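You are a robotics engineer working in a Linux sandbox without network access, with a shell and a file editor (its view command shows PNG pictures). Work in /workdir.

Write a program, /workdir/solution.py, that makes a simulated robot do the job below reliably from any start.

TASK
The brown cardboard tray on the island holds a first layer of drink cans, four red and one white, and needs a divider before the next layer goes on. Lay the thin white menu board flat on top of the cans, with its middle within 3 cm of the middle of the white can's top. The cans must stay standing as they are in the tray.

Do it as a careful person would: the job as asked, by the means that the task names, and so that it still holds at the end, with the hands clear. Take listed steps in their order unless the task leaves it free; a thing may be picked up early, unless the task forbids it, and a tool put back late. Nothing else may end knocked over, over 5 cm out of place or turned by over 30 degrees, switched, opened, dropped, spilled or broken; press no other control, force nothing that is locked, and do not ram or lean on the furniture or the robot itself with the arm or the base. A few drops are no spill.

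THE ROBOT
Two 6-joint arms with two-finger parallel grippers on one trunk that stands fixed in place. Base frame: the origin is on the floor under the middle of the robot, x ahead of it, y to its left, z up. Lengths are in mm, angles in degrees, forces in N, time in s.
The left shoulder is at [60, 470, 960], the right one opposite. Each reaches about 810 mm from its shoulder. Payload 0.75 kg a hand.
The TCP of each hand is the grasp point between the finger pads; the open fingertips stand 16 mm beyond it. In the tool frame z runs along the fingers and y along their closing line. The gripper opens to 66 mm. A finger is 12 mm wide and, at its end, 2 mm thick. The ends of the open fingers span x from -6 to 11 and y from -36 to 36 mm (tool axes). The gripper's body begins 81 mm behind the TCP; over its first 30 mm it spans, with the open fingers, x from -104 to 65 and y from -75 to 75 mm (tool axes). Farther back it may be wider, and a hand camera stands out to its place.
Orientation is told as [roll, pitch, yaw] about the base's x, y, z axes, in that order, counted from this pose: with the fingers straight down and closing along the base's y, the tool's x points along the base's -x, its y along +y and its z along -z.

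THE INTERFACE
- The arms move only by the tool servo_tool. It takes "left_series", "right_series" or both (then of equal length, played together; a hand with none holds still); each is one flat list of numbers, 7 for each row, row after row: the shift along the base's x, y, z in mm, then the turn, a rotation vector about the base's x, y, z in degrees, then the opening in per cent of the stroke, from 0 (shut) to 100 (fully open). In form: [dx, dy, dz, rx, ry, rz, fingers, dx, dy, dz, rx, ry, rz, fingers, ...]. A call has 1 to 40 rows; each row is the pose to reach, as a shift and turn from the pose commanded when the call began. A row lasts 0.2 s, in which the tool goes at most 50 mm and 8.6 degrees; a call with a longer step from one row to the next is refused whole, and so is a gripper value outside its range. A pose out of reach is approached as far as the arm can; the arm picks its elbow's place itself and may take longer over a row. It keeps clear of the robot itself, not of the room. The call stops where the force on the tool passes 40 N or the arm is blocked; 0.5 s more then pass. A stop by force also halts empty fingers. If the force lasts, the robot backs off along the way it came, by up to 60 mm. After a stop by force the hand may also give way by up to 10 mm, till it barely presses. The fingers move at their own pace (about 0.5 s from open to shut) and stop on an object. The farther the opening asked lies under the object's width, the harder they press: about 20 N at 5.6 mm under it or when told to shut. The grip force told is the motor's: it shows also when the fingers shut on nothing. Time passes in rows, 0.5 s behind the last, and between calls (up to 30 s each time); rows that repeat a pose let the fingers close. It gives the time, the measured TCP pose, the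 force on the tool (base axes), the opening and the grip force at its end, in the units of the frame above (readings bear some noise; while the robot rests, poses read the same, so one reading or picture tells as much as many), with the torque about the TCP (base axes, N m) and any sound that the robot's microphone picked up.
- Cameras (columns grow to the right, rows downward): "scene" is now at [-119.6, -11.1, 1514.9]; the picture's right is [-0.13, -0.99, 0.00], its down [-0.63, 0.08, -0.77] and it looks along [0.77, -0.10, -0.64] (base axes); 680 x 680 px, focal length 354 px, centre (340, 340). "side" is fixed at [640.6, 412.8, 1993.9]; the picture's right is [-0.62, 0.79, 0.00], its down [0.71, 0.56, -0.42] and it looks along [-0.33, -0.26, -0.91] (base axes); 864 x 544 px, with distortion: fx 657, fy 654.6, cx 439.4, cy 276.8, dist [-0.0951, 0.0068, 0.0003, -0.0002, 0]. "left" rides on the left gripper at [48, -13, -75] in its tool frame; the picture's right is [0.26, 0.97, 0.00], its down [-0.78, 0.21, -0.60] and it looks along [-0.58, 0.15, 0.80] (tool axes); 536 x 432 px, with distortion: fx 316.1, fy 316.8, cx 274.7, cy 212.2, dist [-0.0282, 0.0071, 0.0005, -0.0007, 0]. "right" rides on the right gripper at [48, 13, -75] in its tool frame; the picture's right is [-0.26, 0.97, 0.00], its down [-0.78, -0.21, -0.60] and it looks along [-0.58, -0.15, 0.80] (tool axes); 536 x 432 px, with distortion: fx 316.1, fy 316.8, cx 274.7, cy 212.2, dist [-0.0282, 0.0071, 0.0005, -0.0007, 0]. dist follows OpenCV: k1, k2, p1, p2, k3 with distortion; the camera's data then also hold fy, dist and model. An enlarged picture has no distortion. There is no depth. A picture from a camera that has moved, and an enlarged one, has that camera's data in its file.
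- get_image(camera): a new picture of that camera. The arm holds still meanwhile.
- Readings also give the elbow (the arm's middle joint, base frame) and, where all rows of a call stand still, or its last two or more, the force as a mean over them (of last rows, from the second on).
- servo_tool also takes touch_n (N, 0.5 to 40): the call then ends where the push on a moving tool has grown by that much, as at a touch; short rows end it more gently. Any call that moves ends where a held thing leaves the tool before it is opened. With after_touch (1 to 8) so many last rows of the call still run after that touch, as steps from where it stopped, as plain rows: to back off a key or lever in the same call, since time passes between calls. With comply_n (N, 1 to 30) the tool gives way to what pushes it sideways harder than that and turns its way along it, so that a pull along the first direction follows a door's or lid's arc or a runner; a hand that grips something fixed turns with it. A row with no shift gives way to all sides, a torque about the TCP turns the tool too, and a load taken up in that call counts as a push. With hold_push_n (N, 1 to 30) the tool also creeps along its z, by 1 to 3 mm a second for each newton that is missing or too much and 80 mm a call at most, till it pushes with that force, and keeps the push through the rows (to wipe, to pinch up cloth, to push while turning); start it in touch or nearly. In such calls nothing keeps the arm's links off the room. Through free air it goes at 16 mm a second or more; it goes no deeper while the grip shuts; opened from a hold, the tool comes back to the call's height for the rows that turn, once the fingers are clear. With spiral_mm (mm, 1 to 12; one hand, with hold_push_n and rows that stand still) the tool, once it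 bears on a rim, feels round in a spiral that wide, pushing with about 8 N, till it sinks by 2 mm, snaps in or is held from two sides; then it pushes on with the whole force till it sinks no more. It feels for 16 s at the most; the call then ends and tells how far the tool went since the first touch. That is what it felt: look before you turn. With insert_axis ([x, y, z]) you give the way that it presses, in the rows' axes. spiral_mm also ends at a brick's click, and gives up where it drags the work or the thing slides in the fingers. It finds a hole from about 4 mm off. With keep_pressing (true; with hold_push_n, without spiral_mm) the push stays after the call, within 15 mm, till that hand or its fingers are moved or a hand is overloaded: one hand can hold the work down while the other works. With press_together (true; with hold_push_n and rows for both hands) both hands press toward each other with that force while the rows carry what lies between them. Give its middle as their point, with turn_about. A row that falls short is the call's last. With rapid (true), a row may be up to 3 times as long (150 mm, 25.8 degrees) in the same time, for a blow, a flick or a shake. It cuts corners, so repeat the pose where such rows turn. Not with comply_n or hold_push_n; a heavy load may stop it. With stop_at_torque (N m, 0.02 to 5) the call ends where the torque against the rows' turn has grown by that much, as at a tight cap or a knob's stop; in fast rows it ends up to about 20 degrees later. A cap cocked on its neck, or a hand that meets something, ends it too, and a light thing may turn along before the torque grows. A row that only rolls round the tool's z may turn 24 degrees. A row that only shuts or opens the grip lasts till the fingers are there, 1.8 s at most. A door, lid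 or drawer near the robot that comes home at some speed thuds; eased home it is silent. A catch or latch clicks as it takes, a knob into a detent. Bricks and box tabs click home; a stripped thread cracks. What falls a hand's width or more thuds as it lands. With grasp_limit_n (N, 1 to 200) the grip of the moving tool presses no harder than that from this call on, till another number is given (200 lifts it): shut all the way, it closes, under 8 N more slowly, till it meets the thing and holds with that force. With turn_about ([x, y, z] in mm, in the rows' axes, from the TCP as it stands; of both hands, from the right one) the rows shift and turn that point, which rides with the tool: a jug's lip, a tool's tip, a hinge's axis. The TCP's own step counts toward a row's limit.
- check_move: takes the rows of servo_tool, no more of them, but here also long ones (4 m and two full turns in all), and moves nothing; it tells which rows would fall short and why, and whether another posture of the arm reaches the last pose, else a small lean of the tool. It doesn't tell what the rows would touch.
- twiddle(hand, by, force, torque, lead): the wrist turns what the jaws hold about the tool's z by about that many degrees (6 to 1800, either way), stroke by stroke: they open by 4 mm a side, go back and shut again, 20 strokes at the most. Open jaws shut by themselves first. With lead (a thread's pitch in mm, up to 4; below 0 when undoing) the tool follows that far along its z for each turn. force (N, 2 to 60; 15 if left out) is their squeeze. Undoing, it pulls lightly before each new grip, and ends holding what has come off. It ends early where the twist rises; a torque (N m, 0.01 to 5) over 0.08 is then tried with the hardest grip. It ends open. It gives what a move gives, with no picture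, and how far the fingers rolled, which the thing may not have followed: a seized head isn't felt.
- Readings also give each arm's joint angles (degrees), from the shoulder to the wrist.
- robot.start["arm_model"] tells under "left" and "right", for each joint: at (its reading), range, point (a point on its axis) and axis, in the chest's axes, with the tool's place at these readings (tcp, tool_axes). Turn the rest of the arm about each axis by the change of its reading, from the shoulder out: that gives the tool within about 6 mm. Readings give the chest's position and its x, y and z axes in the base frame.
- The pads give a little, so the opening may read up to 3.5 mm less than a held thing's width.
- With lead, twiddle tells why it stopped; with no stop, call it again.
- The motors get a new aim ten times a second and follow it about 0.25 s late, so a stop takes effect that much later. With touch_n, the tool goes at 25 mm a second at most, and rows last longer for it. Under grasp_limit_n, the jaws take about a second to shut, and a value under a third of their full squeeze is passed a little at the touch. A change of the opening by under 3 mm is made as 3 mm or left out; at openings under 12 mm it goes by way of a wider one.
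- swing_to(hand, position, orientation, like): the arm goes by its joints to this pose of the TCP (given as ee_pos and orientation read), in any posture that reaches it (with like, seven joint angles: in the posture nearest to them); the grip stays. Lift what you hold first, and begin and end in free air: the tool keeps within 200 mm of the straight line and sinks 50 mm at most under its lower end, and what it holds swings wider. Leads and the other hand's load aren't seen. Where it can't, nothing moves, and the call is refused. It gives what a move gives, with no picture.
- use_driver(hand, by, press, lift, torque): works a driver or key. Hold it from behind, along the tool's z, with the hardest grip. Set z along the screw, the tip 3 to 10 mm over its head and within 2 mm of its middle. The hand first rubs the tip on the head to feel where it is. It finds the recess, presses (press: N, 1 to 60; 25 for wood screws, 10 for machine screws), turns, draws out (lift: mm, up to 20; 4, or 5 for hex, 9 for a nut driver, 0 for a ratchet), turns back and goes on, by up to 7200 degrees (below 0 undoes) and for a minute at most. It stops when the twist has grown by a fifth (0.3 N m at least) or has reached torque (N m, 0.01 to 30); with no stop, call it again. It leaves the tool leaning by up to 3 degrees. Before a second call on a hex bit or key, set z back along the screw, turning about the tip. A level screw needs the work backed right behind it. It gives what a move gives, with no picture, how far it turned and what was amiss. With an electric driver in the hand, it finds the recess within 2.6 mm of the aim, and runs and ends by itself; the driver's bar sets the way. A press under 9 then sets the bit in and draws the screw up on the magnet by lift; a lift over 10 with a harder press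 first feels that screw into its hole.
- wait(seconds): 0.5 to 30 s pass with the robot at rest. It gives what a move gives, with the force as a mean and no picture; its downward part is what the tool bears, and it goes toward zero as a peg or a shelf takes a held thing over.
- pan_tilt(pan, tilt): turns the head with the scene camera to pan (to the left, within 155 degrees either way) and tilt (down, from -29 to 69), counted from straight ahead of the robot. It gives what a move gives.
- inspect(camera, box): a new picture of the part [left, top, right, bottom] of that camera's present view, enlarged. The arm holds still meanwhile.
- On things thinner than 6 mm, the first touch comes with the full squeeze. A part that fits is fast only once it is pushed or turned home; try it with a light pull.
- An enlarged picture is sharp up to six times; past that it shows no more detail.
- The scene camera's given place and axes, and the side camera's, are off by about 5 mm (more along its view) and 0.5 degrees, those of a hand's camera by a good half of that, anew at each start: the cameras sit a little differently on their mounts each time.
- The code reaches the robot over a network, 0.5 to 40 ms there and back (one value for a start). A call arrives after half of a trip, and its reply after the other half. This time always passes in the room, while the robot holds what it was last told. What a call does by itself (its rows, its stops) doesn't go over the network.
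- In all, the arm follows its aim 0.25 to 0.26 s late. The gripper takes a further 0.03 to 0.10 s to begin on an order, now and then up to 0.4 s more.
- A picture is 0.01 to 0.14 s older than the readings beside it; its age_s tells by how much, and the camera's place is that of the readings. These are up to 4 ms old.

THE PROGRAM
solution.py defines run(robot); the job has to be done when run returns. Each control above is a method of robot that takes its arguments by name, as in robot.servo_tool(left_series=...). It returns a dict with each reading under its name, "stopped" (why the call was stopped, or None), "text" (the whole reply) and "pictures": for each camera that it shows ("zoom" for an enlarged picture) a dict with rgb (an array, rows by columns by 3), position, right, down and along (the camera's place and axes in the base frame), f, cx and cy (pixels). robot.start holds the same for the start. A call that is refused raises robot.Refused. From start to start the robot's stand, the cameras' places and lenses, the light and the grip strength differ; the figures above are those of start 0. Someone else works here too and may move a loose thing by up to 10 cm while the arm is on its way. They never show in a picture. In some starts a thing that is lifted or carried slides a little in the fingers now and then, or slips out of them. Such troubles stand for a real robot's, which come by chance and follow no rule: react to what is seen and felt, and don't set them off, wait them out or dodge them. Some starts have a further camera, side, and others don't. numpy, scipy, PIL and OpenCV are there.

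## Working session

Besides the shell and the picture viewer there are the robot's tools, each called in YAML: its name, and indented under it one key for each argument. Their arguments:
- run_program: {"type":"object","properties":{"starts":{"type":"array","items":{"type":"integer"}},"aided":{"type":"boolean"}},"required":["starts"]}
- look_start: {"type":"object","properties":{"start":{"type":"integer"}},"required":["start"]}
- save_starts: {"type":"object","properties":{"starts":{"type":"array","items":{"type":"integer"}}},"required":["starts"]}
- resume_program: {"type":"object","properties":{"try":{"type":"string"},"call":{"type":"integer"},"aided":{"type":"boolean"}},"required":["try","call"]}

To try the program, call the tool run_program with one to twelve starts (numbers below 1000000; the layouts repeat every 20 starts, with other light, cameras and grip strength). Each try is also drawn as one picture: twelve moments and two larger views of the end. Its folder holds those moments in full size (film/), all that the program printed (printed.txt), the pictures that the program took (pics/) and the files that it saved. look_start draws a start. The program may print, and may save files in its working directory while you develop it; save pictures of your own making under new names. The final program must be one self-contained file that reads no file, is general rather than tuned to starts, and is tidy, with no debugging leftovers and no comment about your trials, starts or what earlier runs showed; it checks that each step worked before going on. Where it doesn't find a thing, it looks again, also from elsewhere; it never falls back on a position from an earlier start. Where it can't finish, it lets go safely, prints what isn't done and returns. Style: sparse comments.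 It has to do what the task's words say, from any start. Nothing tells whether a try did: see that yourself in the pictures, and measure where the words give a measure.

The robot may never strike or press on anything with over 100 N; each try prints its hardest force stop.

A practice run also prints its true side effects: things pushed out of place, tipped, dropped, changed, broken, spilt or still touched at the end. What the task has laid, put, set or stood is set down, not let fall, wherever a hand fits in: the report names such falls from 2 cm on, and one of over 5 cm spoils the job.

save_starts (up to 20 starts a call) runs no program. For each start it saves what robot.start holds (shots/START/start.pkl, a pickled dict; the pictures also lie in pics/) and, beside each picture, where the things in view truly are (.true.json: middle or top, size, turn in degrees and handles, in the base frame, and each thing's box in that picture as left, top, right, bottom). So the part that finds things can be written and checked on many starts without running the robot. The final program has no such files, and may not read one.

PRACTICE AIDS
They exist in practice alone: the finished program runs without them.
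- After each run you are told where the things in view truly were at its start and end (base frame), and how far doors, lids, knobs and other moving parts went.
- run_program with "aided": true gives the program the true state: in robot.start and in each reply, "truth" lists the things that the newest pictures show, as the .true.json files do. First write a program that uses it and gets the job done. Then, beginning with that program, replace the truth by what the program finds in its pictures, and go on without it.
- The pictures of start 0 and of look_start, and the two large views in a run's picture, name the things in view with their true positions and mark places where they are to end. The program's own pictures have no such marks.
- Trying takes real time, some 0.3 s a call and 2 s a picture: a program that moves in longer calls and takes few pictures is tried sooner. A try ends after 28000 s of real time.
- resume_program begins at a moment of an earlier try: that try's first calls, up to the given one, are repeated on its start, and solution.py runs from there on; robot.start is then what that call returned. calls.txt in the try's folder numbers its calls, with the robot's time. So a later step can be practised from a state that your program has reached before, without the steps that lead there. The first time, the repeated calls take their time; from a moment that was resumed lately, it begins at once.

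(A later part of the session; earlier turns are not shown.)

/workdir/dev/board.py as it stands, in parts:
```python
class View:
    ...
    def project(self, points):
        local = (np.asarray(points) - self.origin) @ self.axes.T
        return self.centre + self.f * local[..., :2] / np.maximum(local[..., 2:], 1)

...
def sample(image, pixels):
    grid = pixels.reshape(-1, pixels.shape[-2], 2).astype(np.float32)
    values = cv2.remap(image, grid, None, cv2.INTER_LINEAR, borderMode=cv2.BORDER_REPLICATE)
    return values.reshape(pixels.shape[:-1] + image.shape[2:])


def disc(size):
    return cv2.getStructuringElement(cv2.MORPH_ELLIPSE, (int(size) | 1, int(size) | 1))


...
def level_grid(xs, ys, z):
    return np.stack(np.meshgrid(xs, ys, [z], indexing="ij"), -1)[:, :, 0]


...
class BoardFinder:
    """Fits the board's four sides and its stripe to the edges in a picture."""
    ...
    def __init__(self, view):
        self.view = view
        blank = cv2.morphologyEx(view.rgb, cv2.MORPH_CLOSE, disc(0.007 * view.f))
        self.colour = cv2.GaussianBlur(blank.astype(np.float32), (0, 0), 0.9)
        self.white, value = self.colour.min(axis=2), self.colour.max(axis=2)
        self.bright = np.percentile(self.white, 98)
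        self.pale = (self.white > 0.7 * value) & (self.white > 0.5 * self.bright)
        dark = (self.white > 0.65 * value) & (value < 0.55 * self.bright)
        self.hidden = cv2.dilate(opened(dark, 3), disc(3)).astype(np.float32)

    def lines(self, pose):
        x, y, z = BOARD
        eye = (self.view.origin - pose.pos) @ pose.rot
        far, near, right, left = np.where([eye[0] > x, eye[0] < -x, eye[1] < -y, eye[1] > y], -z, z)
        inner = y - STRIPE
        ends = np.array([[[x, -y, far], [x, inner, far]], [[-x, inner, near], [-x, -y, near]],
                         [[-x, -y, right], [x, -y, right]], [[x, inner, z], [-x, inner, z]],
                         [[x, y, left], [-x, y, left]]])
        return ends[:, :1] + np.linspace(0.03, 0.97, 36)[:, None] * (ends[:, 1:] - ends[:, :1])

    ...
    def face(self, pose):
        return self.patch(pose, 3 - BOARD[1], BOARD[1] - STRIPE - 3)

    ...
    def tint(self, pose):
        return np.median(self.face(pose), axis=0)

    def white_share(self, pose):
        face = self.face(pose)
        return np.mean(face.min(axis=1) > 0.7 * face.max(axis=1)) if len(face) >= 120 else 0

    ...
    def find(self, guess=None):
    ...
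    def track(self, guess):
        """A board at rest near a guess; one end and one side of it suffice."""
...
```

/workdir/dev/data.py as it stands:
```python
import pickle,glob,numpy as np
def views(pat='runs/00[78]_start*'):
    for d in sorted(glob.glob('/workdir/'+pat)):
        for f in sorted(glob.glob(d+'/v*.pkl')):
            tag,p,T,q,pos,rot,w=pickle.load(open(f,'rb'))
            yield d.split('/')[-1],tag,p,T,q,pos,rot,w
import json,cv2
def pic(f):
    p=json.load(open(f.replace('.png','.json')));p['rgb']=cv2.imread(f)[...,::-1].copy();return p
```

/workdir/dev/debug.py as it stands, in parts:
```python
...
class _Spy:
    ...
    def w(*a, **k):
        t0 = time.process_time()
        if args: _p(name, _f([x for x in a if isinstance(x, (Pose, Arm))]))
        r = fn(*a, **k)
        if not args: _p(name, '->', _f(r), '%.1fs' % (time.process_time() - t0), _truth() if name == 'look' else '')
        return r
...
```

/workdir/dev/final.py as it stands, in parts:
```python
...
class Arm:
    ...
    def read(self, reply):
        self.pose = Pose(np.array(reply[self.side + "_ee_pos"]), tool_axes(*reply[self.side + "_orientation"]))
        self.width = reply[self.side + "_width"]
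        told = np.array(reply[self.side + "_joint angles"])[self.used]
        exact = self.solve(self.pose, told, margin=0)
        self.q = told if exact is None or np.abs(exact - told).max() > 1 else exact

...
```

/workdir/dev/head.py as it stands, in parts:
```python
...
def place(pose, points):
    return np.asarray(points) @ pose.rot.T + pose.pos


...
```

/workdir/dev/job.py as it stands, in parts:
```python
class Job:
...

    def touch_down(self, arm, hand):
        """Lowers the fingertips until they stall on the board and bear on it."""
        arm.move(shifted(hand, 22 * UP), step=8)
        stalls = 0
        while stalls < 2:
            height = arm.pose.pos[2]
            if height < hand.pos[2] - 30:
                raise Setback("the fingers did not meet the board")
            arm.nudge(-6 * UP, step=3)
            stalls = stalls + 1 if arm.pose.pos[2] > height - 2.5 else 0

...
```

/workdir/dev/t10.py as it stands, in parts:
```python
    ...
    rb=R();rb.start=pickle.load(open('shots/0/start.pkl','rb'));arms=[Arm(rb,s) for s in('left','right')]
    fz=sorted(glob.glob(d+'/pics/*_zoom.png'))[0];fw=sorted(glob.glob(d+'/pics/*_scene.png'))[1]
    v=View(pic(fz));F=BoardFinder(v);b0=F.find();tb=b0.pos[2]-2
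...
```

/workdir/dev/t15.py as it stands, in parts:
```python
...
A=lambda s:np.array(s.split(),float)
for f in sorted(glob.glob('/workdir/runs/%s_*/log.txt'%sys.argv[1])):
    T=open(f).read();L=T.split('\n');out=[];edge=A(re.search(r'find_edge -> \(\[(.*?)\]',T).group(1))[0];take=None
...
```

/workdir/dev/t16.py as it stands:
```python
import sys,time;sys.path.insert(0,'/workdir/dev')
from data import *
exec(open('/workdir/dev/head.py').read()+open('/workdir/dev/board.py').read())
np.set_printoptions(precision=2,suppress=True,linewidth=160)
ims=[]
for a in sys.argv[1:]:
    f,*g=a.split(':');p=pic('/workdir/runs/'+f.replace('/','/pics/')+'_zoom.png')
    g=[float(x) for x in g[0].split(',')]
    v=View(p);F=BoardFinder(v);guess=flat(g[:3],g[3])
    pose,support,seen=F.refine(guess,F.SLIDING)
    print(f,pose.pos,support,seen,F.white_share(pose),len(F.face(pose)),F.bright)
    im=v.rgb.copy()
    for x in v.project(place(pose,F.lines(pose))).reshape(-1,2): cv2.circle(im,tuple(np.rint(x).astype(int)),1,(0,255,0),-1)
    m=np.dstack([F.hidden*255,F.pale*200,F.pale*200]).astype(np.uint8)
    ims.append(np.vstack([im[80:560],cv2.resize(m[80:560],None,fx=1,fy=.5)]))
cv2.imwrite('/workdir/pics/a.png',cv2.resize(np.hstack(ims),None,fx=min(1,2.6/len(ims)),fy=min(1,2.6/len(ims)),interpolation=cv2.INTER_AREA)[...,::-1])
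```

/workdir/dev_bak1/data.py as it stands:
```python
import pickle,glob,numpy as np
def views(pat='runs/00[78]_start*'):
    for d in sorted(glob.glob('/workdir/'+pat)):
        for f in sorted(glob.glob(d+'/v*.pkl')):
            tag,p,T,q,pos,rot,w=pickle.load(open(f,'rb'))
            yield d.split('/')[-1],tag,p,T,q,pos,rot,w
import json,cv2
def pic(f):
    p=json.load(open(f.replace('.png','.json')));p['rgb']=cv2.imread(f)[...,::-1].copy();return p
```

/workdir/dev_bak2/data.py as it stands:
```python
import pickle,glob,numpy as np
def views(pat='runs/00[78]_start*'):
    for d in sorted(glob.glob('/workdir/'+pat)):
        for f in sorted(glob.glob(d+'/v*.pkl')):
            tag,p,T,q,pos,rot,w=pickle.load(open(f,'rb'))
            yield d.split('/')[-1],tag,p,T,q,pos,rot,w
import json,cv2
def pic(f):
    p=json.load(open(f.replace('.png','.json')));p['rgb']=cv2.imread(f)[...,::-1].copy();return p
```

```bash
cd /workdir && cat dev/scene.py dev/arm.py
```

```text
def plan_view(view, image, xs, ys, z):
    """Resamples a picture on a level grid: [x, y]."""
    points = level_grid(xs, ys, z)
    pixels = view.project(points)
    inside = ((pixels > 1) & (pixels < np.array(image.shape[1::-1]) - 2)).all(axis=2)
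    return sample(image, pixels), inside, points


def redness(colour):
    red, green, blue = np.moveaxis(colour, -1, 0)
    return (red > 1.6 * green) & (green - blue < 0.14 * (red - blue)) & (red > 50)


def find_lids(view, table):
    """Round pale tops at a can's height, each with the share of red on the label below it."""
    cell, spokes = 1.5, heading(np.arange(0, 360, 10.0))
    xs, ys = np.arange(200, 1000, cell), np.arange(-600, 600, cell)
    white, _, points = plan_view(view, view.smooth.min(axis=2), xs, ys, table + CAN_TOP)
    ring = 0
    for way in spokes[:, :2] / cell:
        inner, outer = (np.roll(white, -np.rint(way * (LID_RADIUS + k)).astype(int), (0, 1)) for k in (-3, 2))
        ring = ring + (inner - outer) / (np.abs(inner - outer) + 10) / len(spokes)
    ring = cv2.GaussianBlur(ring, (0, 0), 0.8)
    peaks = (ring > 0.55) & (ring == cv2.dilate(ring, disc(2 * LID_RADIUS / cell)))
    lids = []
    for top in points[peaks][np.argsort(-ring[peaks])]:
        facing = heading(bearing(view.origin - top) + np.linspace(-35, 35, 15))
        label = top + CAN_RADIUS * facing - np.linspace(24, 50, 12)[:, None, None] * UP
        lids.append((top, redness(sample(view.smooth, view.project(label))).mean()))
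    return lids


def find_cans(view, table):
    """The tops of the five cans that stand together, the white one first."""
    lids = find_lids(view, table)
    for top, red in lids:
        others = [lid[0] for lid in lids if lid[1] > 0.2 and 55 < apart(lid[0], top) < 170][:4]
        if red < 0.1 and len(others) == 4 and apart(np.mean(others, axis=0), top) < 60:
            return np.array([top] + others)
    return None


def find_edge(view, table, board):
    """A point on the near edge of the wooden top, and the level direction into the top."""
    xs, ys = np.arange(120, board[0] + 40, 2.0), board[1] + np.arange(-380, 260, 4.0)
    colour, inside, points = plan_view(view, view.smooth, xs, ys, table)
    warmth = (colour[..., 0] - colour[..., 2]) / (colour[..., 0] + 10)
    shade = np.log(colour + 10)
    contrast = np.abs(np.roll(shade, -1, 0) - np.roll(shade, 1, 0)).sum(axis=2)
    rise = np.clip(np.roll(warmth, -3, 0) - np.roll(warmth, 3, 0), 0, 0.3) * inside * np.roll(inside, 3, 0)
    rise[:3] = rise[-3:] = 0
    columns = np.arange(len(ys))

    def along(image, slope):
        rows = np.arange(len(xs))[:, None] + np.rint(slope * (ys - board[1]) / 2).astype(int)
        return image[np.clip(rows, 0, len(xs) - 1), columns]

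    slopes = np.linspace(-0.5, 0.5, 251)
    votes = np.array([along(rise, slope).mean(axis=1) for slope in slopes])
    best, underside = np.unravel_index(votes.argmax(), votes.shape)
    if votes.max() < 0.08:
        return None
    seen = along(rise, slopes[best])[underside] > 0.1
    near = slopes[max(best - 2, 0):best + 3]
    sharp = np.array([np.median(along(contrast, slope)[underside + 7:underside + 35, seen], axis=1) for slope in near])
    if not sharp.size:
        return None
    best, row = np.unravel_index(sharp.argmax(), sharp.shape)
    return np.array([xs[underside + 7 + row], board[1], table]), heading(-np.degrees(np.arctan(near[best])))


def find_clutter(view, table, white):
    """Upright cylinders (top, radius) round things whose colour is not the wood's."""
    hue, saturation, value = cv2.split(cv2.cvtColor(view.smooth / white, cv2.COLOR_RGB2HSV))
    wood = np.median(hue[(saturation > 0.45) & (value > 0.3)])
    foreign = (saturation > 0.13) & (value > 0.2) & ((hue - wood - 21) % 360 < 240)
    mask = cv2.morphologyEx(opened(foreign, 5), cv2.MORPH_CLOSE, disc(7))
    posts = []
    for outline in outlines(mask, 0.0005 * view.f ** 2):
        ground = view.on_level(outline, table) - view.origin
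        spans, angles = apart(ground, 0), bearing(ground.T)
        spread = np.sin(np.radians(np.ptp(angles) / 2))
        if spread < 0.2:
            radius = spans.min() * spread / (1 - spread)
            middle = view.origin + (spans.min() + radius) * heading((angles.min() + angles.max()) / 2)
            height = (view.origin[2] - table) * max(1 - (spans.min() + 2 * radius) / spans.max(), 0)
            posts.append((np.r_[middle[:2], table + height + 70], radius))
    return posts


def box_distance(points, pose, half):
    beyond = np.abs((points - pose.pos) @ pose.rot) - half
    return np.linalg.norm(np.maximum(beyond, 0), axis=-1) + np.minimum(beyond.max(axis=-1), 0)


def post_distance(points, top, radius):
    beside, above = apart(points, top) - radius, points[..., 2] - top[2]
    return np.hypot(np.maximum(beside, 0), np.maximum(above, 0)) + np.minimum(np.maximum(beside, above), 0)


class Room:
    """What has been seen of the island, and the robot's own deck and mast."""

    def __init__(self, table, edge, inward):
        self.table, self.edge, self.inward = table, edge, inward
        self.island = flat(edge + 1000 * inward - 500 * UP, bearing(inward)), np.array([1000, 2000, 500])
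        self.deck = flat([0, 0, 400], 0), np.array([190, 600, 415])
        self.mast = np.array([-150, 0, 1600]), 40
        self.cans, self.tray, self.clutter = None, None, []

    def set_cans(self, cans):
        middle, size, yaw = cv2.minAreaRect(cans[:, :2].astype(np.float32))
        self.cans = cans
        self.tray = flat([*middle, self.table], yaw), np.array([size[0] / 2 + 50, size[1] / 2 + 50, TRAY_TOP])

    def set_clutter(self, posts, board):
        feet = [np.r_[top[:2], self.table] for top, _ in posts]
        self.clutter = [post for post, foot in zip(posts, feet) if self.depth(foot) > 0
                        and box_distance(foot, *self.tray) > 0 and box_distance(foot, board, BOARD) > 10]

    def depth(self, points):
        return (points - self.edge) @ self.inward

    def on_table(self, board):
        return abs(board.pos[2] - BOARD[2] - self.table) < 10 and tilt(board) < 4

    def things(self, points):
        posts = [(top, CAN_RADIUS) for top in self.cans] + self.clutter + [self.mast]
        return np.min([post_distance(points, *post) for post in posts] + [box_distance(points, *self.tray)], axis=0)

    def clearance(self, balls, board=None):
        boxes = [self.island, self.deck] + ([] if board is None else [(board, BOARD)])
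        points = balls[..., :3]
        nearest = np.min([self.things(points)] + [box_distance(points, *box) for box in boxes], axis=0)
        return (nearest - balls[..., 3]).min(axis=-1)


def hand_balls(pose, opening):
    """The hand as balls: rows of x, y, z, radius."""
    finger = [(2, 11, 5), (5, -3, 8), (9, -22, 13), (12, -48, 20)]
    balls = [(0, side * (y + 0.33 * opening), z, radius) for y, z, radius in finger for side in (-1, 1)]
    balls += [(0, y, -93, 30) for y in (-45, 0, 45)]
    balls += [(48, 0, -85, 22), (-55, 0, -112, 28), (-98, 0, -118, 34), (0, 0, -140, 38), (0, 0, -200, 42)]
    balls = np.array(balls, float)
    return np.c_[place(pose, balls[:, :3]), balls[:, 3]]


class Arm:
    # joint angles, alike for both arms
    PARKED = np.array([-5.0, -32, 90, 0, 112, 0])
    STOOPED = np.array([40.0, 20, 85, 0, 45, 0])
    LEVEL = np.array([80.0, 35, 105, -95, 80, 55])

    def __init__(self, robot, side):
        self.robot, self.side, self.sign = robot, side, 1 if side == "left" else -1
        model, chest = robot.start["arm_model"][side], np.array(robot.start["chest position"])
        self.used = [i for i, (low, high) in enumerate(model["range"]) if high > low]
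        self.zero = np.array(model["at"])[self.used]
        self.low, self.high = np.array(model["range"])[self.used].T
        self.pivots = np.array(model["point"])[self.used] + chest
        self.axes = np.array(model["axis"])[self.used]
        self.axes /= np.linalg.norm(self.axes, axis=1, keepdims=True)
        tool = Rotation.from_matrix(np.transpose(model["tool_axes"])).as_matrix()
        self.tool = Pose(np.array(model["tcp"]) + chest, tool)
        self.shoulder = self.pivots[1]
        self.opening, self.strain, self.tried = OPEN, np.zeros(6), []
        self.read(robot.start)

    def read(self, reply):
        self.pose = Pose(np.array(reply[self.side + "_ee_pos"]), tool_axes(*reply[self.side + "_orientation"]))
        self.width = reply[self.side + "_width"]
        told = np.array(reply[self.side + "_joint angles"])[self.used]
        exact = self.solve(self.pose, told, margin=0)
        self.q = told if exact is None or np.abs(exact - told).max() > 1 else exact

    def chain(self, q):
        moved, pivots, axes = Pose(np.zeros(3), np.eye(3)), [], []
        for pivot, axis, own in zip(self.pivots, self.axes, turn(self.axes * (q - self.zero)[:, None])):
            pivots.append(place(moved, pivot))
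            axes.append(moved.rot @ axis)
            moved = compose(moved, Pose(pivot - own @ pivot, own))
        return compose(moved, self.tool), np.array(pivots), np.array(axes)

    def solve(self, pose, q, margin=2):
        for _ in range(30):
            here, pivots, axes = self.chain(q)
            error = np.r_[pose.pos - here.pos, 3 * turn_between(here.rot, pose.rot)]
            if np.linalg.norm(error) < 0.05:
                return q
            jacobian = np.c_[np.radians(np.cross(axes, here.pos - pivots)), 3 * axes].T
            step = np.linalg.solve(jacobian.T @ jacobian + 0.01 * np.eye(6), jacobian.T @ error)
            q = np.clip(q + step / max(1, np.abs(step).max() / 25), self.low + margin, self.high - margin)
        return None

    def posture(self, pose, like):
        """Joint angles for a pose, clear of the shoulder, the joints' ends and the straight wrist."""
        balls = hand_balls(pose, OPEN)
        clear = (post_distance(balls[:, :3], self.shoulder + 50 * UP, 140) > balls[:, 3]).all()
        q = self.solve(pose, like, margin=7) if clear and self.stretch(pose) < 600 else None
        return q if q is not None and q[4] > 15 else None

    def stretch(self, pose):
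        return np.linalg.norm(backed(pose, 200).pos - self.shoulder)

    def has_tried(self, pose):
        return any(np.linalg.norm(pose.pos - old.pos) < 35 and angle_between(pose, old) < 13 for old in self.tried)

    def balls(self, q, opening=OPEN):
        pose, pivots, _ = self.chain(q)
        links = np.r_[np.linspace(pivots[1], pivots[2], 5)[1:], np.linspace(pivots[2], pivots[4], 6)[1:-1]]
        return np.r_[hand_balls(pose, opening), np.c_[links, np.full(len(links), 42)]]

    def line(self, goal, step):
        q, start = self.q, self.chain(self.q)[0]
        spin = turn_between(start.rot, goal.rot)
        count = int(travel(start, goal) / step) + 1
        path = []
        for part in np.arange(1, count + 1) / count:
            q = self.solve(Pose(start.pos + part * (goal.pos - start.pos), turn(part * spin) @ start.rot), q)
            if q is None:
                raise Setback(f"the {self.side} arm cannot reach its goal")
            path.append(q)
        return path

    def arc(self, start, goal, step=28):
        poses = [self.chain(q)[0] for q in np.linspace(start, goal, 7)]
        longest = max(map(travel, poses, poses[1:]))
        return list(np.linspace(start, goal, int(max(6 * longest, 4 * np.abs(goal - start).max()) / step) + 2)[1:])

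    def slack(self, q):
        """How far each joint trails its command; the shoulder's friction grows with its load."""
        lever = apart(backed(self.chain(q)[0], 100).pos, self.shoulder)
        return np.array([0.1, 0.15 + 0.0019 * lever, 0.35, 0.1, 0.25, 0.1])

    def series(self, path):
        """The rows for a path of joint angles, each joint led by its slack, and the lead at their end."""
        last, strain, rows = self.q, self.strain, []
        origin = self.chain(last + self.slack(last) * strain)[0]
        for q in path:
            strain, last = np.clip(strain + (q - last) / 0.3, -1, 1), q
            pose = self.chain(q + self.slack(q) * strain)[0]
            rows += [*(pose.pos - origin.pos), *turn_between(origin.rot, pose.rot), self.opening]
        return {self.side + "_series": [float(x) for x in rows]}, strain

    def can_follow(self, path):
        picks = np.unique(np.linspace(0, len(path) - 1, 40).astype(int))
        return "fall short" not in self.robot.check_move(**self.series([path[i] for i in picks])[0])["text"]

    def follow(self, path):
        for part in (path[first:first + 40] for first in range(0, len(path), 40)):
            start, (series, strain) = self.q, self.series(part)
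            reply = self.robot.servo_tool(**series)
            self.read(reply)
            stuck = np.abs(self.q - start) < 0.15
            self.strain = np.clip(strain + stuck * (part[-1] - self.q) / self.slack(part[-1]), -1, 1)
            if reply["stopped"]:
                self.strain = np.zeros(6)
                raise Setback(f"the {self.side} arm was stopped: {reply['stopped']}")

    def move(self, goal, step=15):
        self.follow(self.line(goal, step))

    def nudge(self, shift, step=15):
        self.move(shifted(self.pose, shift), step)

    def settle(self, goal, step=10, within=3):
        for _ in range(3):
            self.move(goal, step)
            if np.linalg.norm(self.pose.pos - goal.pos) < within:
                return
        if np.linalg.norm(self.pose.pos - goal.pos) > 15:
            raise Setback(f"the {self.side} hand is held up")

    def fingers(self, opening):
        self.opening = opening
        self.follow([self.q] * 5)

    def holds(self):
        return self.opening == SHUT and 1.2 < self.width < 9
```

```bash
cd /workdir && cat dev/plan.py
```

```text
def cheapest(options, limit):
    """Of (cost, ...) tuples, the cheapest first."""
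    return sorted(options, key=lambda option: option[0])[:limit]


def plan_way(room, arm, goal, board):
    """A joint path to a posture that keeps off the room, by way of tucked, raised or drawn-back poses."""

    def detours(q):
        pose = arm.chain(q)[0]
        shifts = [(0, 0, 110), (0, 0, 200), (-70, 0, 110), (-170, 0, 130), (0, -130 * arm.sign, 0)]
        vias = [arm.posture(shifted(pose, shift), q) for shift in shifts]
        return [q, np.r_[q[0], arm.PARKED[1:]]] + [via for via in vias if via is not None]

    def leg(start, end):
        path = [] if start is end else arm.arc(start, end)
        gaps = room.clearance(np.array([arm.balls(q) for q in path or [start]]), board)
        return len(path) + np.sum(lack(gaps, 70) ** 2) / 100, gaps.min(), path

    outs = [(via, leg(arm.q, via)) for via in detours(arm.q)]
    ins = [(via, leg(via, goal)) for via in detours(goal)]
    least = min(20, outs[0][1][1] - 5, ins[0][1][1] - 5)
    ways = [(out, leg(first, second), back) for first, out in outs for second, back in ins]
    ways = [way for way in ways if min(part[1] for part in way) > least]
    if not ways:
        return None
    return [q for part in min(ways, key=lambda way: sum(part[0] for part in way)) for q in part[2]]


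def worked_out(options, work_out):
    """Yields plans by rising cost; an option's cost is the least that its plan can have."""
    plans = []
    for option in cheapest(options, 120):
        while plans and plans[0][0] <= option[0]:
            yield plans.pop(0)
        plan = work_out(*option)
        if plan:
            plans = cheapest(plans + [plan], 120)
    yield from plans


def first_feasible(room, plans, board):
    """The first untried (cost, arm, postures, hand, ...) plan that the arm can do, as (arm, way, hand, ...)."""
    for _, arm, postures, hand, *rest in itertools.islice((p for p in plans if not p[1].has_tried(p[3])), 8):
        way = plan_way(room, arm, postures[0], board)
        if way and arm.can_follow(way + postures[1:]):
            return (arm, way, hand, *rest)
        arm.tried.append(hand)
    return None


def plan_berth(room, arm, grip, pinch, yaw):
    """The cost and yaw of the best way to lay the board so that the lower finger stays off the cans.

    grip is the board's pose in the tool frame, pinch the TCP's true place in the board's frame.
    """
    turns = np.arange(-100, 101, 4.0)
    boards = [Pose(room.cans[0] + BOARD[2] * UP, rot) for rot in turn(UP * (yaw + turns)[:, None])]
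    hands = [compose(board, invert(grip)) for board in boards]
    true_hands = [Pose(place(board, pinch), hand.rot) for board, hand in zip(boards, hands)]
    gaps = room.clearance(np.array([hand_balls(hand, RELEASE) for hand in true_hands]))
    stretch = np.array([arm.stretch(shifted(hand, 60 * UP)) for hand in hands])
    costs = 3 * lack(gaps, 20) + 0.5 * lack(565, stretch) + 0.1 * np.abs(turns)
    for i in np.argsort(costs):
        if gaps[i] > 5 and all(arm.posture(pose, arm.LEVEL) is not None for pose in
                               (shifted(hands[i], 60 * UP), hands[i], backed(hands[i], STAND_OFF))):
            return costs[i], yaw + turns[i]
    return None


def plan_grasp(room, arms, board):
    """The arm, its way to a hover over the board and the hand's pose for a pinch where it sticks out."""
    options = []
    for arm, side, slant, bite in itertools.product(arms, range(4), range(-40, 41, 10), (BITE, BITE - 12)):
        inward, across, ahead = heading(90.0 * side + np.array([0, 90, slant]))
        for offset in range(-100, 101, 10):
            room_aside = abs(across @ BOARD) - abs(offset)
            if room_aside < 25:
                continue
            tcp = inward * (bite - abs(inward @ BOARD)) + across * offset - FINGERTIP * ahead
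            hand = compose(board, Pose(tcp, np.c_[np.cross(arm.sign * UP, ahead), arm.sign * UP, ahead]))
            cost = 0.3 * abs(np.cross(tcp, ahead)[2]) + 0.1 * np.linalg.norm(tcp)
            cost += lack(room_aside, 50) + lack(bite, BITE) + 0.5 * lack(565, arm.stretch(hand))
            if arm.stretch(hand) < 600 and hand.rot[0, 2] > -0.3 and not arm.has_tried(hand):
                hover = shifted(hand, board.rot @ (HOVER * UP - 0.7 * offset * across))
                options.append((cost, arm, hand, tcp, hover))
    if not options:
        return None
    gaps = np.min([room.clearance(np.array([hand_balls(backed(option[2], back), OPEN) for option in options]))
                   for back in (0, STAND_OFF / 2, STAND_OFF)], axis=0)
    options = [(cost + 2 * lack(gap, 20), *rest) for (cost, *rest), gap in zip(options, gaps) if gap > 10]

    def work_out(cost, arm, hand, tcp, hover):
        poses = [hover, backed(hand, STAND_OFF), hand, shifted(hand, 150 * UP)]
        postures = [arm.posture(pose, arm.LEVEL) for pose in poses]
        if any(q is None or room.clearance(arm.balls(q)[-8:]) < 25 for q in postures):
            return None
        if room.clearance(hand_balls(hover, SHUT), board) < 10:
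            return None
        berth = plan_berth(room, arm, compose(invert(hand), board), tcp, bearing(board.rot[:, 0]))
        return cost + (berth[0] if berth else 200), arm, postures, hand

    return first_feasible(room, worked_out(options, work_out), board)


def plan_slide(room, arms, board, sidestep=True):
    """The shift that leaves the board sticking out over the edge, or else a side step that opens a way there."""
    depth, along = room.depth(board.pos), np.cross(UP, room.inward)
    pull = (max(depth - room.depth(rim(board)).min() - OVERHANG, 38) - depth) * room.inward

    def free(shifts, limit):
        options = []
        for shift in shifts:
            gaps = np.array([room.things(rim(board) + part * shift).min() for part in np.linspace(0, 1, 9)])
            if gaps.min() > min(gaps[0] - 3, 5):
                options.append((lack(gaps, 30).mean() + lack(gaps[-1], 30) + 0.1 * abs(shift @ along), shift))
        return [shift for _, shift in cheapest(options, limit)]

    for shift in free([pull + aside * along for aside in range(-120, 121, 10)], 8):
        if plan_grasp(room, arms, shifted(board, shift)):
            return shift
    for shift in free([aside * along for aside in range(-285, 286, 30)], 20) if sidestep else []:
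        if plan_slide(room, arms, shifted(board, shift), sidestep=False) is not None:
            return shift
    return None


def plan_press(room, arms, board, shift, view):
    """The arm, its way, the hand's pose and the share of the shift for a drag with the fingertips."""
    way, outline, options = shift / np.linalg.norm(shift), view.project(rim(board)), []
    for arm, lead, lean, swing in itertools.product(arms, (10, 40, 70, 100), (30, 42, 15), (0, 25, -25, 50, -50)):
        spot = board.pos + lead * way
        share = np.clip((room.depth(spot) - 40) / max(-shift @ room.inward, 1), 0, 1)
        rot = tool_axes(0, -lean, bearing(spot - arm.shoulder) + swing)
        hand = backed(Pose(spot + 4 * UP, rot), FINGERTIP)
        if share > 0.2 and (np.abs(place(invert(board), spot)) < BOARD - 30)[:2].all():
            cost = 0.4 * lead + 0.3 * abs(lean - 30) + 0.15 * abs(swing)
            options.append((cost + 0.5 * lack(565, arm.stretch(shifted(hand, 60 * UP))), arm, hand, share))

    def work_out(cost, arm, hand, share):
        moves = [60 * UP, 0 * UP, share * shift / 2, share * shift, share * shift + 60 * UP]
        postures = [arm.posture(shifted(hand, move), arm.STOOPED) for move in moves]
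        if any(q is None for q in postures):
            return None
        balls = np.array([arm.balls(q, SHUT) for q in postures])
        gap = (room.things(balls[..., :3]) - balls[..., 3]).min()
        sizes = balls[1, :, 3] * view.f / np.linalg.norm(balls[1, :, :3] - view.origin, axis=-1)
        hidden = (apart(outline[:, :, None], view.project(balls[1, :, :3])) < sizes).any(axis=2).mean(axis=1).max()
        return (cost + lack(gap, 55) + 100 * lack(0.5, hidden), arm, postures, hand, share) if gap > 15 else None

    return first_feasible(room, worked_out(options, work_out), board)
```

```bash
cd /workdir && cat > dev/t17.py <<'EOF'
import sys,time,re;sys.path.insert(0,'/workdir/dev')
from data import *
exec(open('/workdir/dev/head.py').read()+open('/workdir/dev/board.py').read())
np.set_printoptions(precision=2,suppress=True,linewidth=160)
# gripper colour vs wood colour per run: from the picture after touch down
for d in sorted(glob.glob('/workdir/runs/0[12]*')):
    try: L=open(d+'/log.txt').read().split('\n')
    except: continue
    Z=sorted(glob.glob(d+'/pics/*_zoom.png'))
    if len(Z)<4: continue
    a,b=pic(Z[0]),pic(Z[2])
    F=BoardFinder(View(a));B=F.find()
    if B is None: continue
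    G=BoardFinder(View(b))
    px=G.view.project(place(B,level_grid(np.arange(-120,120,2.),np.arange(-75,55,2.),2)))
    c=sample(G.colour,px);m=cv2.erode((c.max(2)<.5*G.bright).astype(np.uint8),disc(5))>0
    if m.sum()<50: continue
    c=c[m];tint=F.tint(B);cast=np.median(G.colour[G.pale],axis=0)
    r=lambda c:c.min(-1)/np.maximum(c.max(-1),1)
    px=F.view.project(B.pos+level_grid(np.arange(-120,220,2.),np.arange(100,200,2.),-2));w=sample(F.colour,px).reshape(-1,3);w=w[w.max(1)<.55*F.bright]
    if len(w)<5: w=np.ones((5,3))*[3,1,1]
    print(d[14:].ljust(16),'tint %.2f cast %.2f'%(r(tint),r(cast)),'hand',np.percentile(r(c),[3,20]),np.percentile(r(c/cast),[3,20]),'wood',np.percentile(r(w),[80,99]),np.percentile(r(w/cast),[80,99]))
EOF
python3 dev/t17.py
```

```text
010_start11      tint 0.92 cast 0.90 hand [0.7  0.74] [0.07 0.15] wood [0.51 0.92] [0.21 0.38]
010_start12      tint 0.97 cast 0.94 hand [0.81 0.87] [0.05 0.15] wood [0.55 0.87] [0.2  0.37]
010_start13      tint 0.95 cast 0.92 hand [0.76 0.81] [0.06 0.22] wood [0.54 0.83] [0.22 0.4 ]
010_start14      tint 0.93 cast 0.86 hand [0.58 0.73] [0.05 0.15] wood [0.54 0.94] [0.24 0.45]
010_start15      tint 0.95 cast 0.89 hand [0.66 0.79] [0.09 0.2 ] wood [0.55 0.81] [0.26 0.42]
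010_start9       tint 0.94 cast 0.90 hand [0.77 0.81] [0.06 0.13] wood [0.51 0.91] [0.2  0.41]
011_start1041    tint 0.98 cast 0.93 hand [0.84 0.87] [0.05 0.13] wood [0.56 0.9 ] [0.22 0.39]
011_start120     tint 0.95 cast 0.90 hand [0.72 0.79] [0.06 0.17] wood [0.54 0.9 ] [0.23 0.44]
011_start16      tint 0.95 cast 0.88 hand [0.8  0.89] [0.14 0.21] wood [0.57 0.87] [0.25 0.41]
011_start17      tint 0.99 cast 0.94 hand [0.79 0.84] [0.11 0.19] wood [0.55 0.9 ] [0.24 0.44]
011_start18      tint 0.91 cast 0.86 hand [0.81 0.83] [0.08 0.14] wood [0.53 0.86] [0.22 0.4 ]
011_start19      tint 0.94 cast 0.88 hand [0.69 0.8 ] [0.06 0.15] wood [0.53 0.91] [0.23 0.42]
011_start20463   tint 0.91 cast 0.86 hand [0.73 0.8 ] [0.15 0.16] wood [0.53 0.89] [0.21 0.4 ]
011_start310005  tint 0.99 cast 0.99 hand [0.82 0.84] [0.06 0.14] wood [0.53 0.87] [0.19 0.4 ]
011_start5302    tint 0.96 cast 0.90 hand [0.76 0.85] [0.06 0.16] wood [0.5  0.63] [0.23 0.26]
011_start654326  tint 0.98 cast 0.94 hand [0.85 0.86] [0.07 0.18] wood [0.5  0.63] [0.22 0.26]
011_start77784   tint 0.92 cast 0.87 hand [0.65 0.74] [0.1  0.18] wood [0.51 0.93] [0.23 0.44]
011_start900107  tint 0.91 cast 0.87 hand [0.7 0.8] [0.05 0.15] wood [0.54 0.91] [0.21 0.4 ]
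012_start20      tint 0.88 cast 0.88 hand [0.72 0.79] [0.14 0.19] wood [0.51 0.92] [0.22 0.44]
012_start21      tint 0.98 cast 0.95 hand [0.85 0.92] [0.18 0.24] wood [0.6  0.95] [0.25 0.47]
012_start22      tint 0.90 cast 0.87 hand [0.76 0.79] [0.06 0.15] wood [0.47 0.56] [0.2  0.23]
012_start23      tint 0.92 cast 0.88 hand [0.76 0.81] [0.08 0.16] wood [0.53 0.91] [0.23 0.42]
012_start24      tint 0.92 cast 0.91 hand [0.71 0.76] [0.15 0.24] wood [0.51 0.93] [0.22 0.46]
012_start26      tint 0.96 cast 0.94 hand [0.83 0.86] [0.11 0.19] wood [0.56 0.93] [0.23 0.44]
013_start27      tint 0.97 cast 0.90 hand [0.89 0.92] [0.15 0.23] wood [0.54 0.84] [0.22 0.39]
013_start28      tint 0.92 cast 0.85 hand [0.69 0.72] [0.12 0.16] wood [0.5  0.91] [0.23 0.46]
013_start29      tint 0.96 cast 0.93 hand [0.85 0.86] [0.08 0.17] wood [0.53 0.9 ] [0.2  0.39]
013_start30      tint 0.98 cast 0.93 hand [0.83 0.84] [0.13 0.17] wood [0.49 0.6 ] [0.2  0.24]
013_start32      tint 0.98 cast 0.98 hand [0.79 0.81] [0.08 0.18] wood [0.54 0.82] [0.21 0.5 ]
013_start33      tint 0.92 cast 0.86 hand [0.79 0.8 ] [0.14 0.19] wood [0.54 0.91] [0.23 0.43]
013_start34      tint 0.95 cast 0.87 hand [0.77 0.79] [0.09 0.16] wood [0.51 0.89] [0.21 0.43]
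015_start29      tint 0.96 cast 0.93 hand [0.85 0.86] [0.09 0.18] wood [0.53 0.84] [0.2  0.36]
015_start30      tint 0.98 cast 0.93 hand [0.83 0.84] [0.13 0.17] wood [0.49 0.61] [0.2  0.24]
015_start35      tint 0.98 cast 0.94 hand [0.9  0.92] [0.13 0.23] wood [0.56 0.87] [0.22 0.38]
015_start36      tint 0.90 cast 0.86 hand [0.74 0.75] [0.15 0.2 ] wood [0.51 0.94] [0.23 0.48]
015_start37      tint 0.97 cast 0.91 hand [0.86 0.9 ] [0.09 0.22] wood [0.6  0.88] [0.25 0.41]
015_start38      tint 0.96 cast 0.91 hand [0.8  0.84] [0.09 0.19] wood [0.57 0.86] [0.24 0.41]
015_start39      tint 0.96 cast 0.91 hand [0.75 0.8 ] [0.11 0.24] wood [0.54 0.87] [0.23 0.44]
015_start40      tint 0.95 cast 0.89 hand [0.79 0.8 ] [0.24 0.31] wood [0.51 0.9 ] [0.21 0.45]
015_start41      tint 0.99 cast 0.94 hand [0.86 0.91] [0.1  0.18] wood [0.54 0.91] [0.21 0.46]
015_start42      tint 0.96 cast 0.93 hand [0.78 0.8 ] [0.1  0.19] wood [0.48 0.58] [0.21 0.24]
016_start43      tint 0.92 cast 0.91 hand [0.78 0.84] [0.08 0.15] wood [0.56 0.85] [0.24 0.41]
016_start44      tint 0.90 cast 0.87 hand [0.71 0.74] [0.1  0.19] wood [0.5  0.83] [0.21 0.42]
016_start45      tint 0.99 cast 0.99 hand [0.82 0.84] [0.14 0.22] wood [0.56 0.89] [0.2  0.37]
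016_start46      tint 0.99 cast 0.94 hand [0.8  0.83] [0.1  0.16] wood [0.51 0.63] [0.22 0.24]
016_start47      tint 0.90 cast 0.84 hand [0.72 0.76] [0.05 0.15] wood [0.5  0.89] [0.21 0.4 ]
016_start48      tint 1.00 cast 0.99 hand [0.85 0.88] [0.16 0.2 ] wood [0.62 0.85] [0.24 0.41]
016_start49      tint 0.92 cast 0.89 hand [0.71 0.73] [0.12 0.21] wood [0.5  0.94] [0.22 0.48]
016_start50      tint 0.99 cast 0.96 hand [0.81 0.84] [0.11 0.19] wood [0.52 0.61] [0.23 0.27]
018_start133588  tint 0.94 cast 0.90 hand [0.81 0.83] [0.11 0.2 ] wood [0.52 0.9 ] [0.21 0.43]
019_start133588  tint 0.95 cast 0.90 hand [0.81 0.83] [0.12 0.2 ] wood [0.52 0.91] [0.21 0.42]
019_start21      tint 0.98 cast 0.95 hand [0.85 0.92] [0.15 0.23] wood [0.6  0.86] [0.25 0.43]
019_start26      tint 0.96 cast 0.94 hand [0.83 0.86] [0.12 0.19] wood [0.57 0.96] [0.23 0.39]
019_start36      tint 0.90 cast 0.85 hand [0.69 0.74] [0.12 0.17] wood [0.5  0.97] [0.23 0.47]
019_start43      tint 0.92 cast 0.91 hand [0.79 0.83] [0.07 0.15] wood [0.55 0.86] [0.23 0.4 ]
019_start46      tint 0.99 cast 0.94 hand [0.8  0.84] [0.09 0.17] wood [0.51 0.63] [0.22 0.24]
020_start51      tint 0.92 cast 0.86 hand [0.71 0.75] [0.09 0.17] wood [0.51 0.89] [0.22 0.46]
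020_start52      tint 0.92 cast 0.87 hand [0.74 0.78] [0.15 0.19] wood [0.49 0.96] [0.2  0.46]
020_start53      tint 1.00 cast 0.96 hand [0.86 0.89] [0.09 0.19] wood [0.58 0.77] [0.24 0.38]
020_start54      tint 0.93 cast 0.89 hand [0.89 0.93] [0.21 0.3 ] wood [0.54 0.85] [0.22 0.42]
020_start56      tint 0.89 cast 0.82 hand [0.66 0.74] [0.05 0.12] wood [0.5  0.88] [0.21 0.43]
020_start60      tint 0.87 cast 0.89 hand [0.83 0.85] [0.28 0.35] wood [0.52 0.91] [0.23 0.44]
020_start61      tint 0.82 cast 0.81 hand [0.65 0.69] [0.1  0.22] wood [0.43 0.66] [0.19 0.32]
020_start62      tint 0.91 cast 0.88 hand [0.74 0.8 ] [0.06 0.15] wood [0.46 0.57] [0.2  0.23]
```

```bash
cd /workdir && sed -i 's/cast=np.median(G.colour\[G.pale\],axis=0)/cast=np.median(G.colour[G.pale],axis=0);cast\/=cast.max()/' dev/t17.py && python3 dev/t17.py | awk '{print}' | sed 's/  */ /g' | sort -k3 -n | awk 'NR<=14 || NR%6==0'
```

```text
020_start61 tint 0.82 cast 0.81 hand [0.65 0.69] [0.8 0.84] wood [0.43 0.66] [0.53 0.81]
020_start60 tint 0.87 cast 0.89 hand [0.83 0.85] [0.93 0.95] wood [0.52 0.91] [0.58 0.88]
012_start20 tint 0.88 cast 0.88 hand [0.72 0.79] [0.81 0.9 ] wood [0.51 0.92] [0.58 0.88]
020_start56 tint 0.89 cast 0.82 hand [0.66 0.74] [0.81 0.91] wood [0.5 0.88] [0.61 0.93]
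012_start22 tint 0.90 cast 0.87 hand [0.76 0.79] [0.87 0.91] wood [0.47 0.56] [0.54 0.65]
015_start36 tint 0.90 cast 0.86 hand [0.74 0.75] [0.85 0.87] wood [0.51 0.94] [0.59 0.89]
016_start44 tint 0.90 cast 0.87 hand [0.71 0.74] [0.82 0.84] wood [0.5 0.83] [0.57 0.89]
016_start47 tint 0.90 cast 0.84 hand [0.72 0.76] [0.85 0.9 ] wood [0.5 0.89] [0.6 0.87]
019_start36 tint 0.90 cast 0.85 hand [0.69 0.74] [0.81 0.87] wood [0.5 0.97] [0.58 0.87]
011_start18 tint 0.91 cast 0.86 hand [0.81 0.83] [0.8 0.85] wood [0.53 0.86] [0.61 0.87]
011_start20463 tint 0.91 cast 0.86 hand [0.73 0.8 ] [0.85 0.92] wood [0.53 0.89] [0.61 0.81]
011_start900107 tint 0.91 cast 0.87 hand [0.7 0.8] [0.78 0.91] wood [0.54 0.91] [0.62 0.88]
020_start62 tint 0.91 cast 0.88 hand [0.74 0.8 ] [0.84 0.9 ] wood [0.46 0.57] [0.52 0.64]
010_start11 tint 0.92 cast 0.90 hand [0.7 0.74] [0.77 0.82] wood [0.51 0.92] [0.57 0.91]
013_start28 tint 0.92 cast 0.85 hand [0.69 0.72] [0.81 0.85] wood [0.5 0.91] [0.59 0.87]
020_start52 tint 0.92 cast 0.87 hand [0.74 0.78] [0.85 0.89] wood [0.49 0.96] [0.57 0.9 ]
010_start13 tint 0.95 cast 0.92 hand [0.76 0.81] [0.83 0.88] wood [0.54 0.83] [0.59 0.86]
019_start133588 tint 0.95 cast 0.90 hand [0.81 0.83] [0.89 0.91] wood [0.52 0.91] [0.58 0.88]
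015_start39 tint 0.96 cast 0.91 hand [0.75 0.8 ] [0.82 0.89] wood [0.54 0.87] [0.59 0.91]
011_start1041 tint 0.98 cast 0.93 hand [0.84 0.87] [0.87 0.92] wood [0.56 0.9 ] [0.61 0.88]
015_start35 tint 0.98 cast 0.94 hand [0.9 0.92] [0.9 0.96] wood [0.56 0.87] [0.59 0.85]
016_start46 tint 0.99 cast 0.94 hand [0.8 0.83] [0.85 0.89] wood [0.51 0.63] [0.54 0.67]
```

```bash
cd /workdir && cp -r dev dev_bak3 && nproc && python3 - <<'EOF'
import re
p='/workdir/dev/board.py';s=open(p).read()
old=s[s.index("        self.white, value = self.colour.min"):s.index("        self.hidden = ")]
new='''        self.white = self.colour.min(axis=2)
        self.bright = np.percentile(self.white, 98)
        self.cast = np.median(self.colour[self.white >= 0.6 * self.bright], axis=0) + 1
        grey = self.greyness(self.colour)
        self.pale = (grey > 0.77) & (self.white > 0.5 * self.bright)
        dark = (grey > 0.71) & (self.colour.max(axis=2) < 0.55 * self.bright)
'''
s=s.replace(old,new)
s=s.replace('''    def lines(self, pose):''','''    def greyness(self, colours):
        balanced = (colours + 1) / self.cast
        return balanced.min(axis=-1) / balanced.max(axis=-1)

    def lines(self, pose):''')
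s=s.replace("np.mean(face.min(axis=1) > 0.7 * face.max(axis=1))","np.mean(self.greyness(face) > 0.75)")
open(p,'w').write(s)
EOF
cat > dev/t18.py <<'EOF'
# regression of the finder, old against new, on all logged looks; optional gains
import sys,time,re,os;sys.path.insert(0,'/workdir/dev')
os.environ['OMP_NUM_THREADS']=os.environ['OPENBLAS_NUM_THREADS']='1'
from data import *
from multiprocessing import Pool
cv2.setNumThreads(1)
def load(d):
    g={};exec(open(d+'/head.py').read()+open(d+'/board.py').read(),g);return g
V={'old':load('/workdir/dev_bak3'),'new':load('/workdir/dev')}
gain=np.array([float(x) for x in sys.argv[2].split(',')]) if len(sys.argv)>2 else np.ones(3)
A=lambda s:np.array(s.split(),float)
def one(d):
    L=open(d+'/log.txt').read().split('\n');looks=[];phase='park';Z=sorted(glob.glob(d+'/pics/*_zoom.png'))
    for l in L:
        m=re.match(r'\s*\S+ (park|slide|touch_down|take|carry|lower|let_go) ',l)
        if m: phase=m.group(1)
        if ' look -> ' in l: looks.append((phase,l))
    out=[];last=None
    for k,(f,(phase,l)) in enumerate(zip(Z,looks)):
        m=re.search(r'look -> <\[(.*?)\] y(\S+) t(\S+)>',l);logged=m is not None
        if m: last=(A(m.group(1)),float(m.group(2)),float(m.group(3)))
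        if last is None or last[2]>5: continue
        p=pic(f);p['rgb']=np.clip(p['rgb']*gain,0,255).astype(np.uint8);r={}
        for name,g in V.items():
            F=g['BoardFinder'](g['View'](p));guess=g['flat'](last[0]+[3,-2,0],last[1])
            b=F.track(guess) if phase in('slide','touch_down') else F.find(guess if k else None)
            r[name]=None if b is None else float(np.linalg.norm(b.pos-last[0])) if logged else -1
        out.append((f[14:].replace('/pics','')[:-9],phase,r))
    return out
if __name__=='__main__':
    ds=[d for d in sorted(glob.glob('/workdir/runs/'+sys.argv[1])) if os.path.exists(d+'/log.txt')]
    R=sum(Pool().map(one,ds,1),[])
    print(len(R))
    for name in V:
        print(name,'none',[(a,b) for a,b,r in R if r[name] is None][:25],sum(r[name] is None for a,b,r in R))
        print(name,'off',[(a,b,round(r[name])) for a,b,r in R if r[name] is not None and r[name]>4][:25])
EOF
time python3 dev/t18.py '0[12][0-9]_*'
```

```text
2
1463
old none [('011_start19/008', 'slide'), ('013_start27/054', 'carry'), ('013_start29/037', 'touch_down'), ('013_start29/061', 'carry'), ('013_start30/039', 'touch_down'), ('013_start32/032', 'touch_down'), ('013_start33/063', 'carry'), ('018_start133588/051', 'park'), ('018_start133588/053', 'park'), ('018_start133588/056', 'park'), ('018_start133588/059', 'park'), ('018_start133588/062', 'park'), ('018_start133588/065', 'park'), ('018_start133588/068', 'park'), ('018_start133588/071', 'park'), ('020_start60/099', 'carry'), ('020_start61/042', 'touch_down'), ('020_start61/084', 'touch_down'), ('020_start61/142', 'slide'), ('020_start61/150', 'slide')] 20
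old off [('013_start30/036', 'touch_down', 6)]
new none [('011_start19/008', 'slide'), ('013_start27/054', 'carry'), ('013_start29/037', 'touch_down'), ('013_start29/061', 'carry'), ('013_start30/039', 'touch_down'), ('013_start32/032', 'touch_down'), ('013_start33/063', 'carry'), ('018_start133588/051', 'park'), ('018_start133588/053', 'park'), ('018_start133588/056', 'park'), ('018_start133588/059', 'park'), ('018_start133588/062', 'park'), ('018_start133588/065', 'park'), ('018_start133588/068', 'park'), ('018_start133588/071', 'park'), ('020_start60/099', 'carry'), ('020_start61/150', 'slide')] 17
new off [('013_start30/036', 'touch_down', 6)]
real	4m25.849s
user	8m37.401s
sys	0m4.398s
```

```bash
cd /workdir && grep -n ' look -> ' runs/011_start19/log.txt | sed -n 2p; grep -B3 'look -> None' runs/013_start27/log.txt runs/020_start60/log.txt | cut -c1-170; python3 dev/t16.py 020_start61/150:455.7,155.5,930.4,-0.3 020_start61/142:455.7,155.5,930.4,-0.3 011_start19/008:$(grep ' look -> ' runs/011_start19/log.txt | sed -n 2p | sed -E 's/.*<\[ *([0-9.-]+) +([0-9.-]+) +([0-9.-]+) *\] y([0-9.-]+).*/\1,\2,\3,\4/')
```

```text
12: 15.6 look -> <[459.5 130.  911.8] y0.2 t0.7> 0.1s []
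runs/013_start27/log.txt- 73.0    #41 left 4 [205.5 148.9 954.8] F [ -0.9 -13.   -9.1] w 3.0  
runs/013_start27/log.txt- 73.0 look -> <[313.7 202.9 930.3] y2.1 t4.5> 0.1s []
runs/013_start27/log.txt- 76.3    #43 left 13 [ 203.1  146.7 1103.6] F [ 0.6  0.2 -8.8] w 3.0  
runs/013_start27/log.txt: 76.3 look -> None 0.9s []
--
runs/020_start60/log.txt-123.0    #78 left 13 [ 323.    62.  1102.2] F [-0.5 -2.8 -8.7] w 3.1   
runs/020_start60/log.txt-123.0 look -> <[ 437.1   46.1 1094.3] y4.8 t1.0> 0.1s [([438.0, 44.0, 1097.0], 5.0, 1)]
runs/020_start60/log.txt-127.5    #80 left 19 [ 426.2 -139.1 1091.2] F [-9.9 25.4 -2. ] w 3.1   
runs/020_start60/log.txt:127.5 look -> None 0.7s [([537.0, -173.0, 1090.0], -3.0, 0)]
020_start61/150 [455.03 155.44 930.41] [0.39 1.   0.92 0.75 0.67] [1.   1.   1.   0.75 0.72] 1.0 345 211.4482
020_start61/142 [454.97 155.44 930.4 ] [0.36 1.   0.92 0.5  0.69] [0.75 1.   1.   0.5  0.69] 0.9966666666666667 300 210.89275
011_start19/008 [460.51 130.   911.8 ] [0.   1.   1.   0.64 0.56] [0.78 1.   1.   0.64 0.64] 1.0 300 211.31348
```

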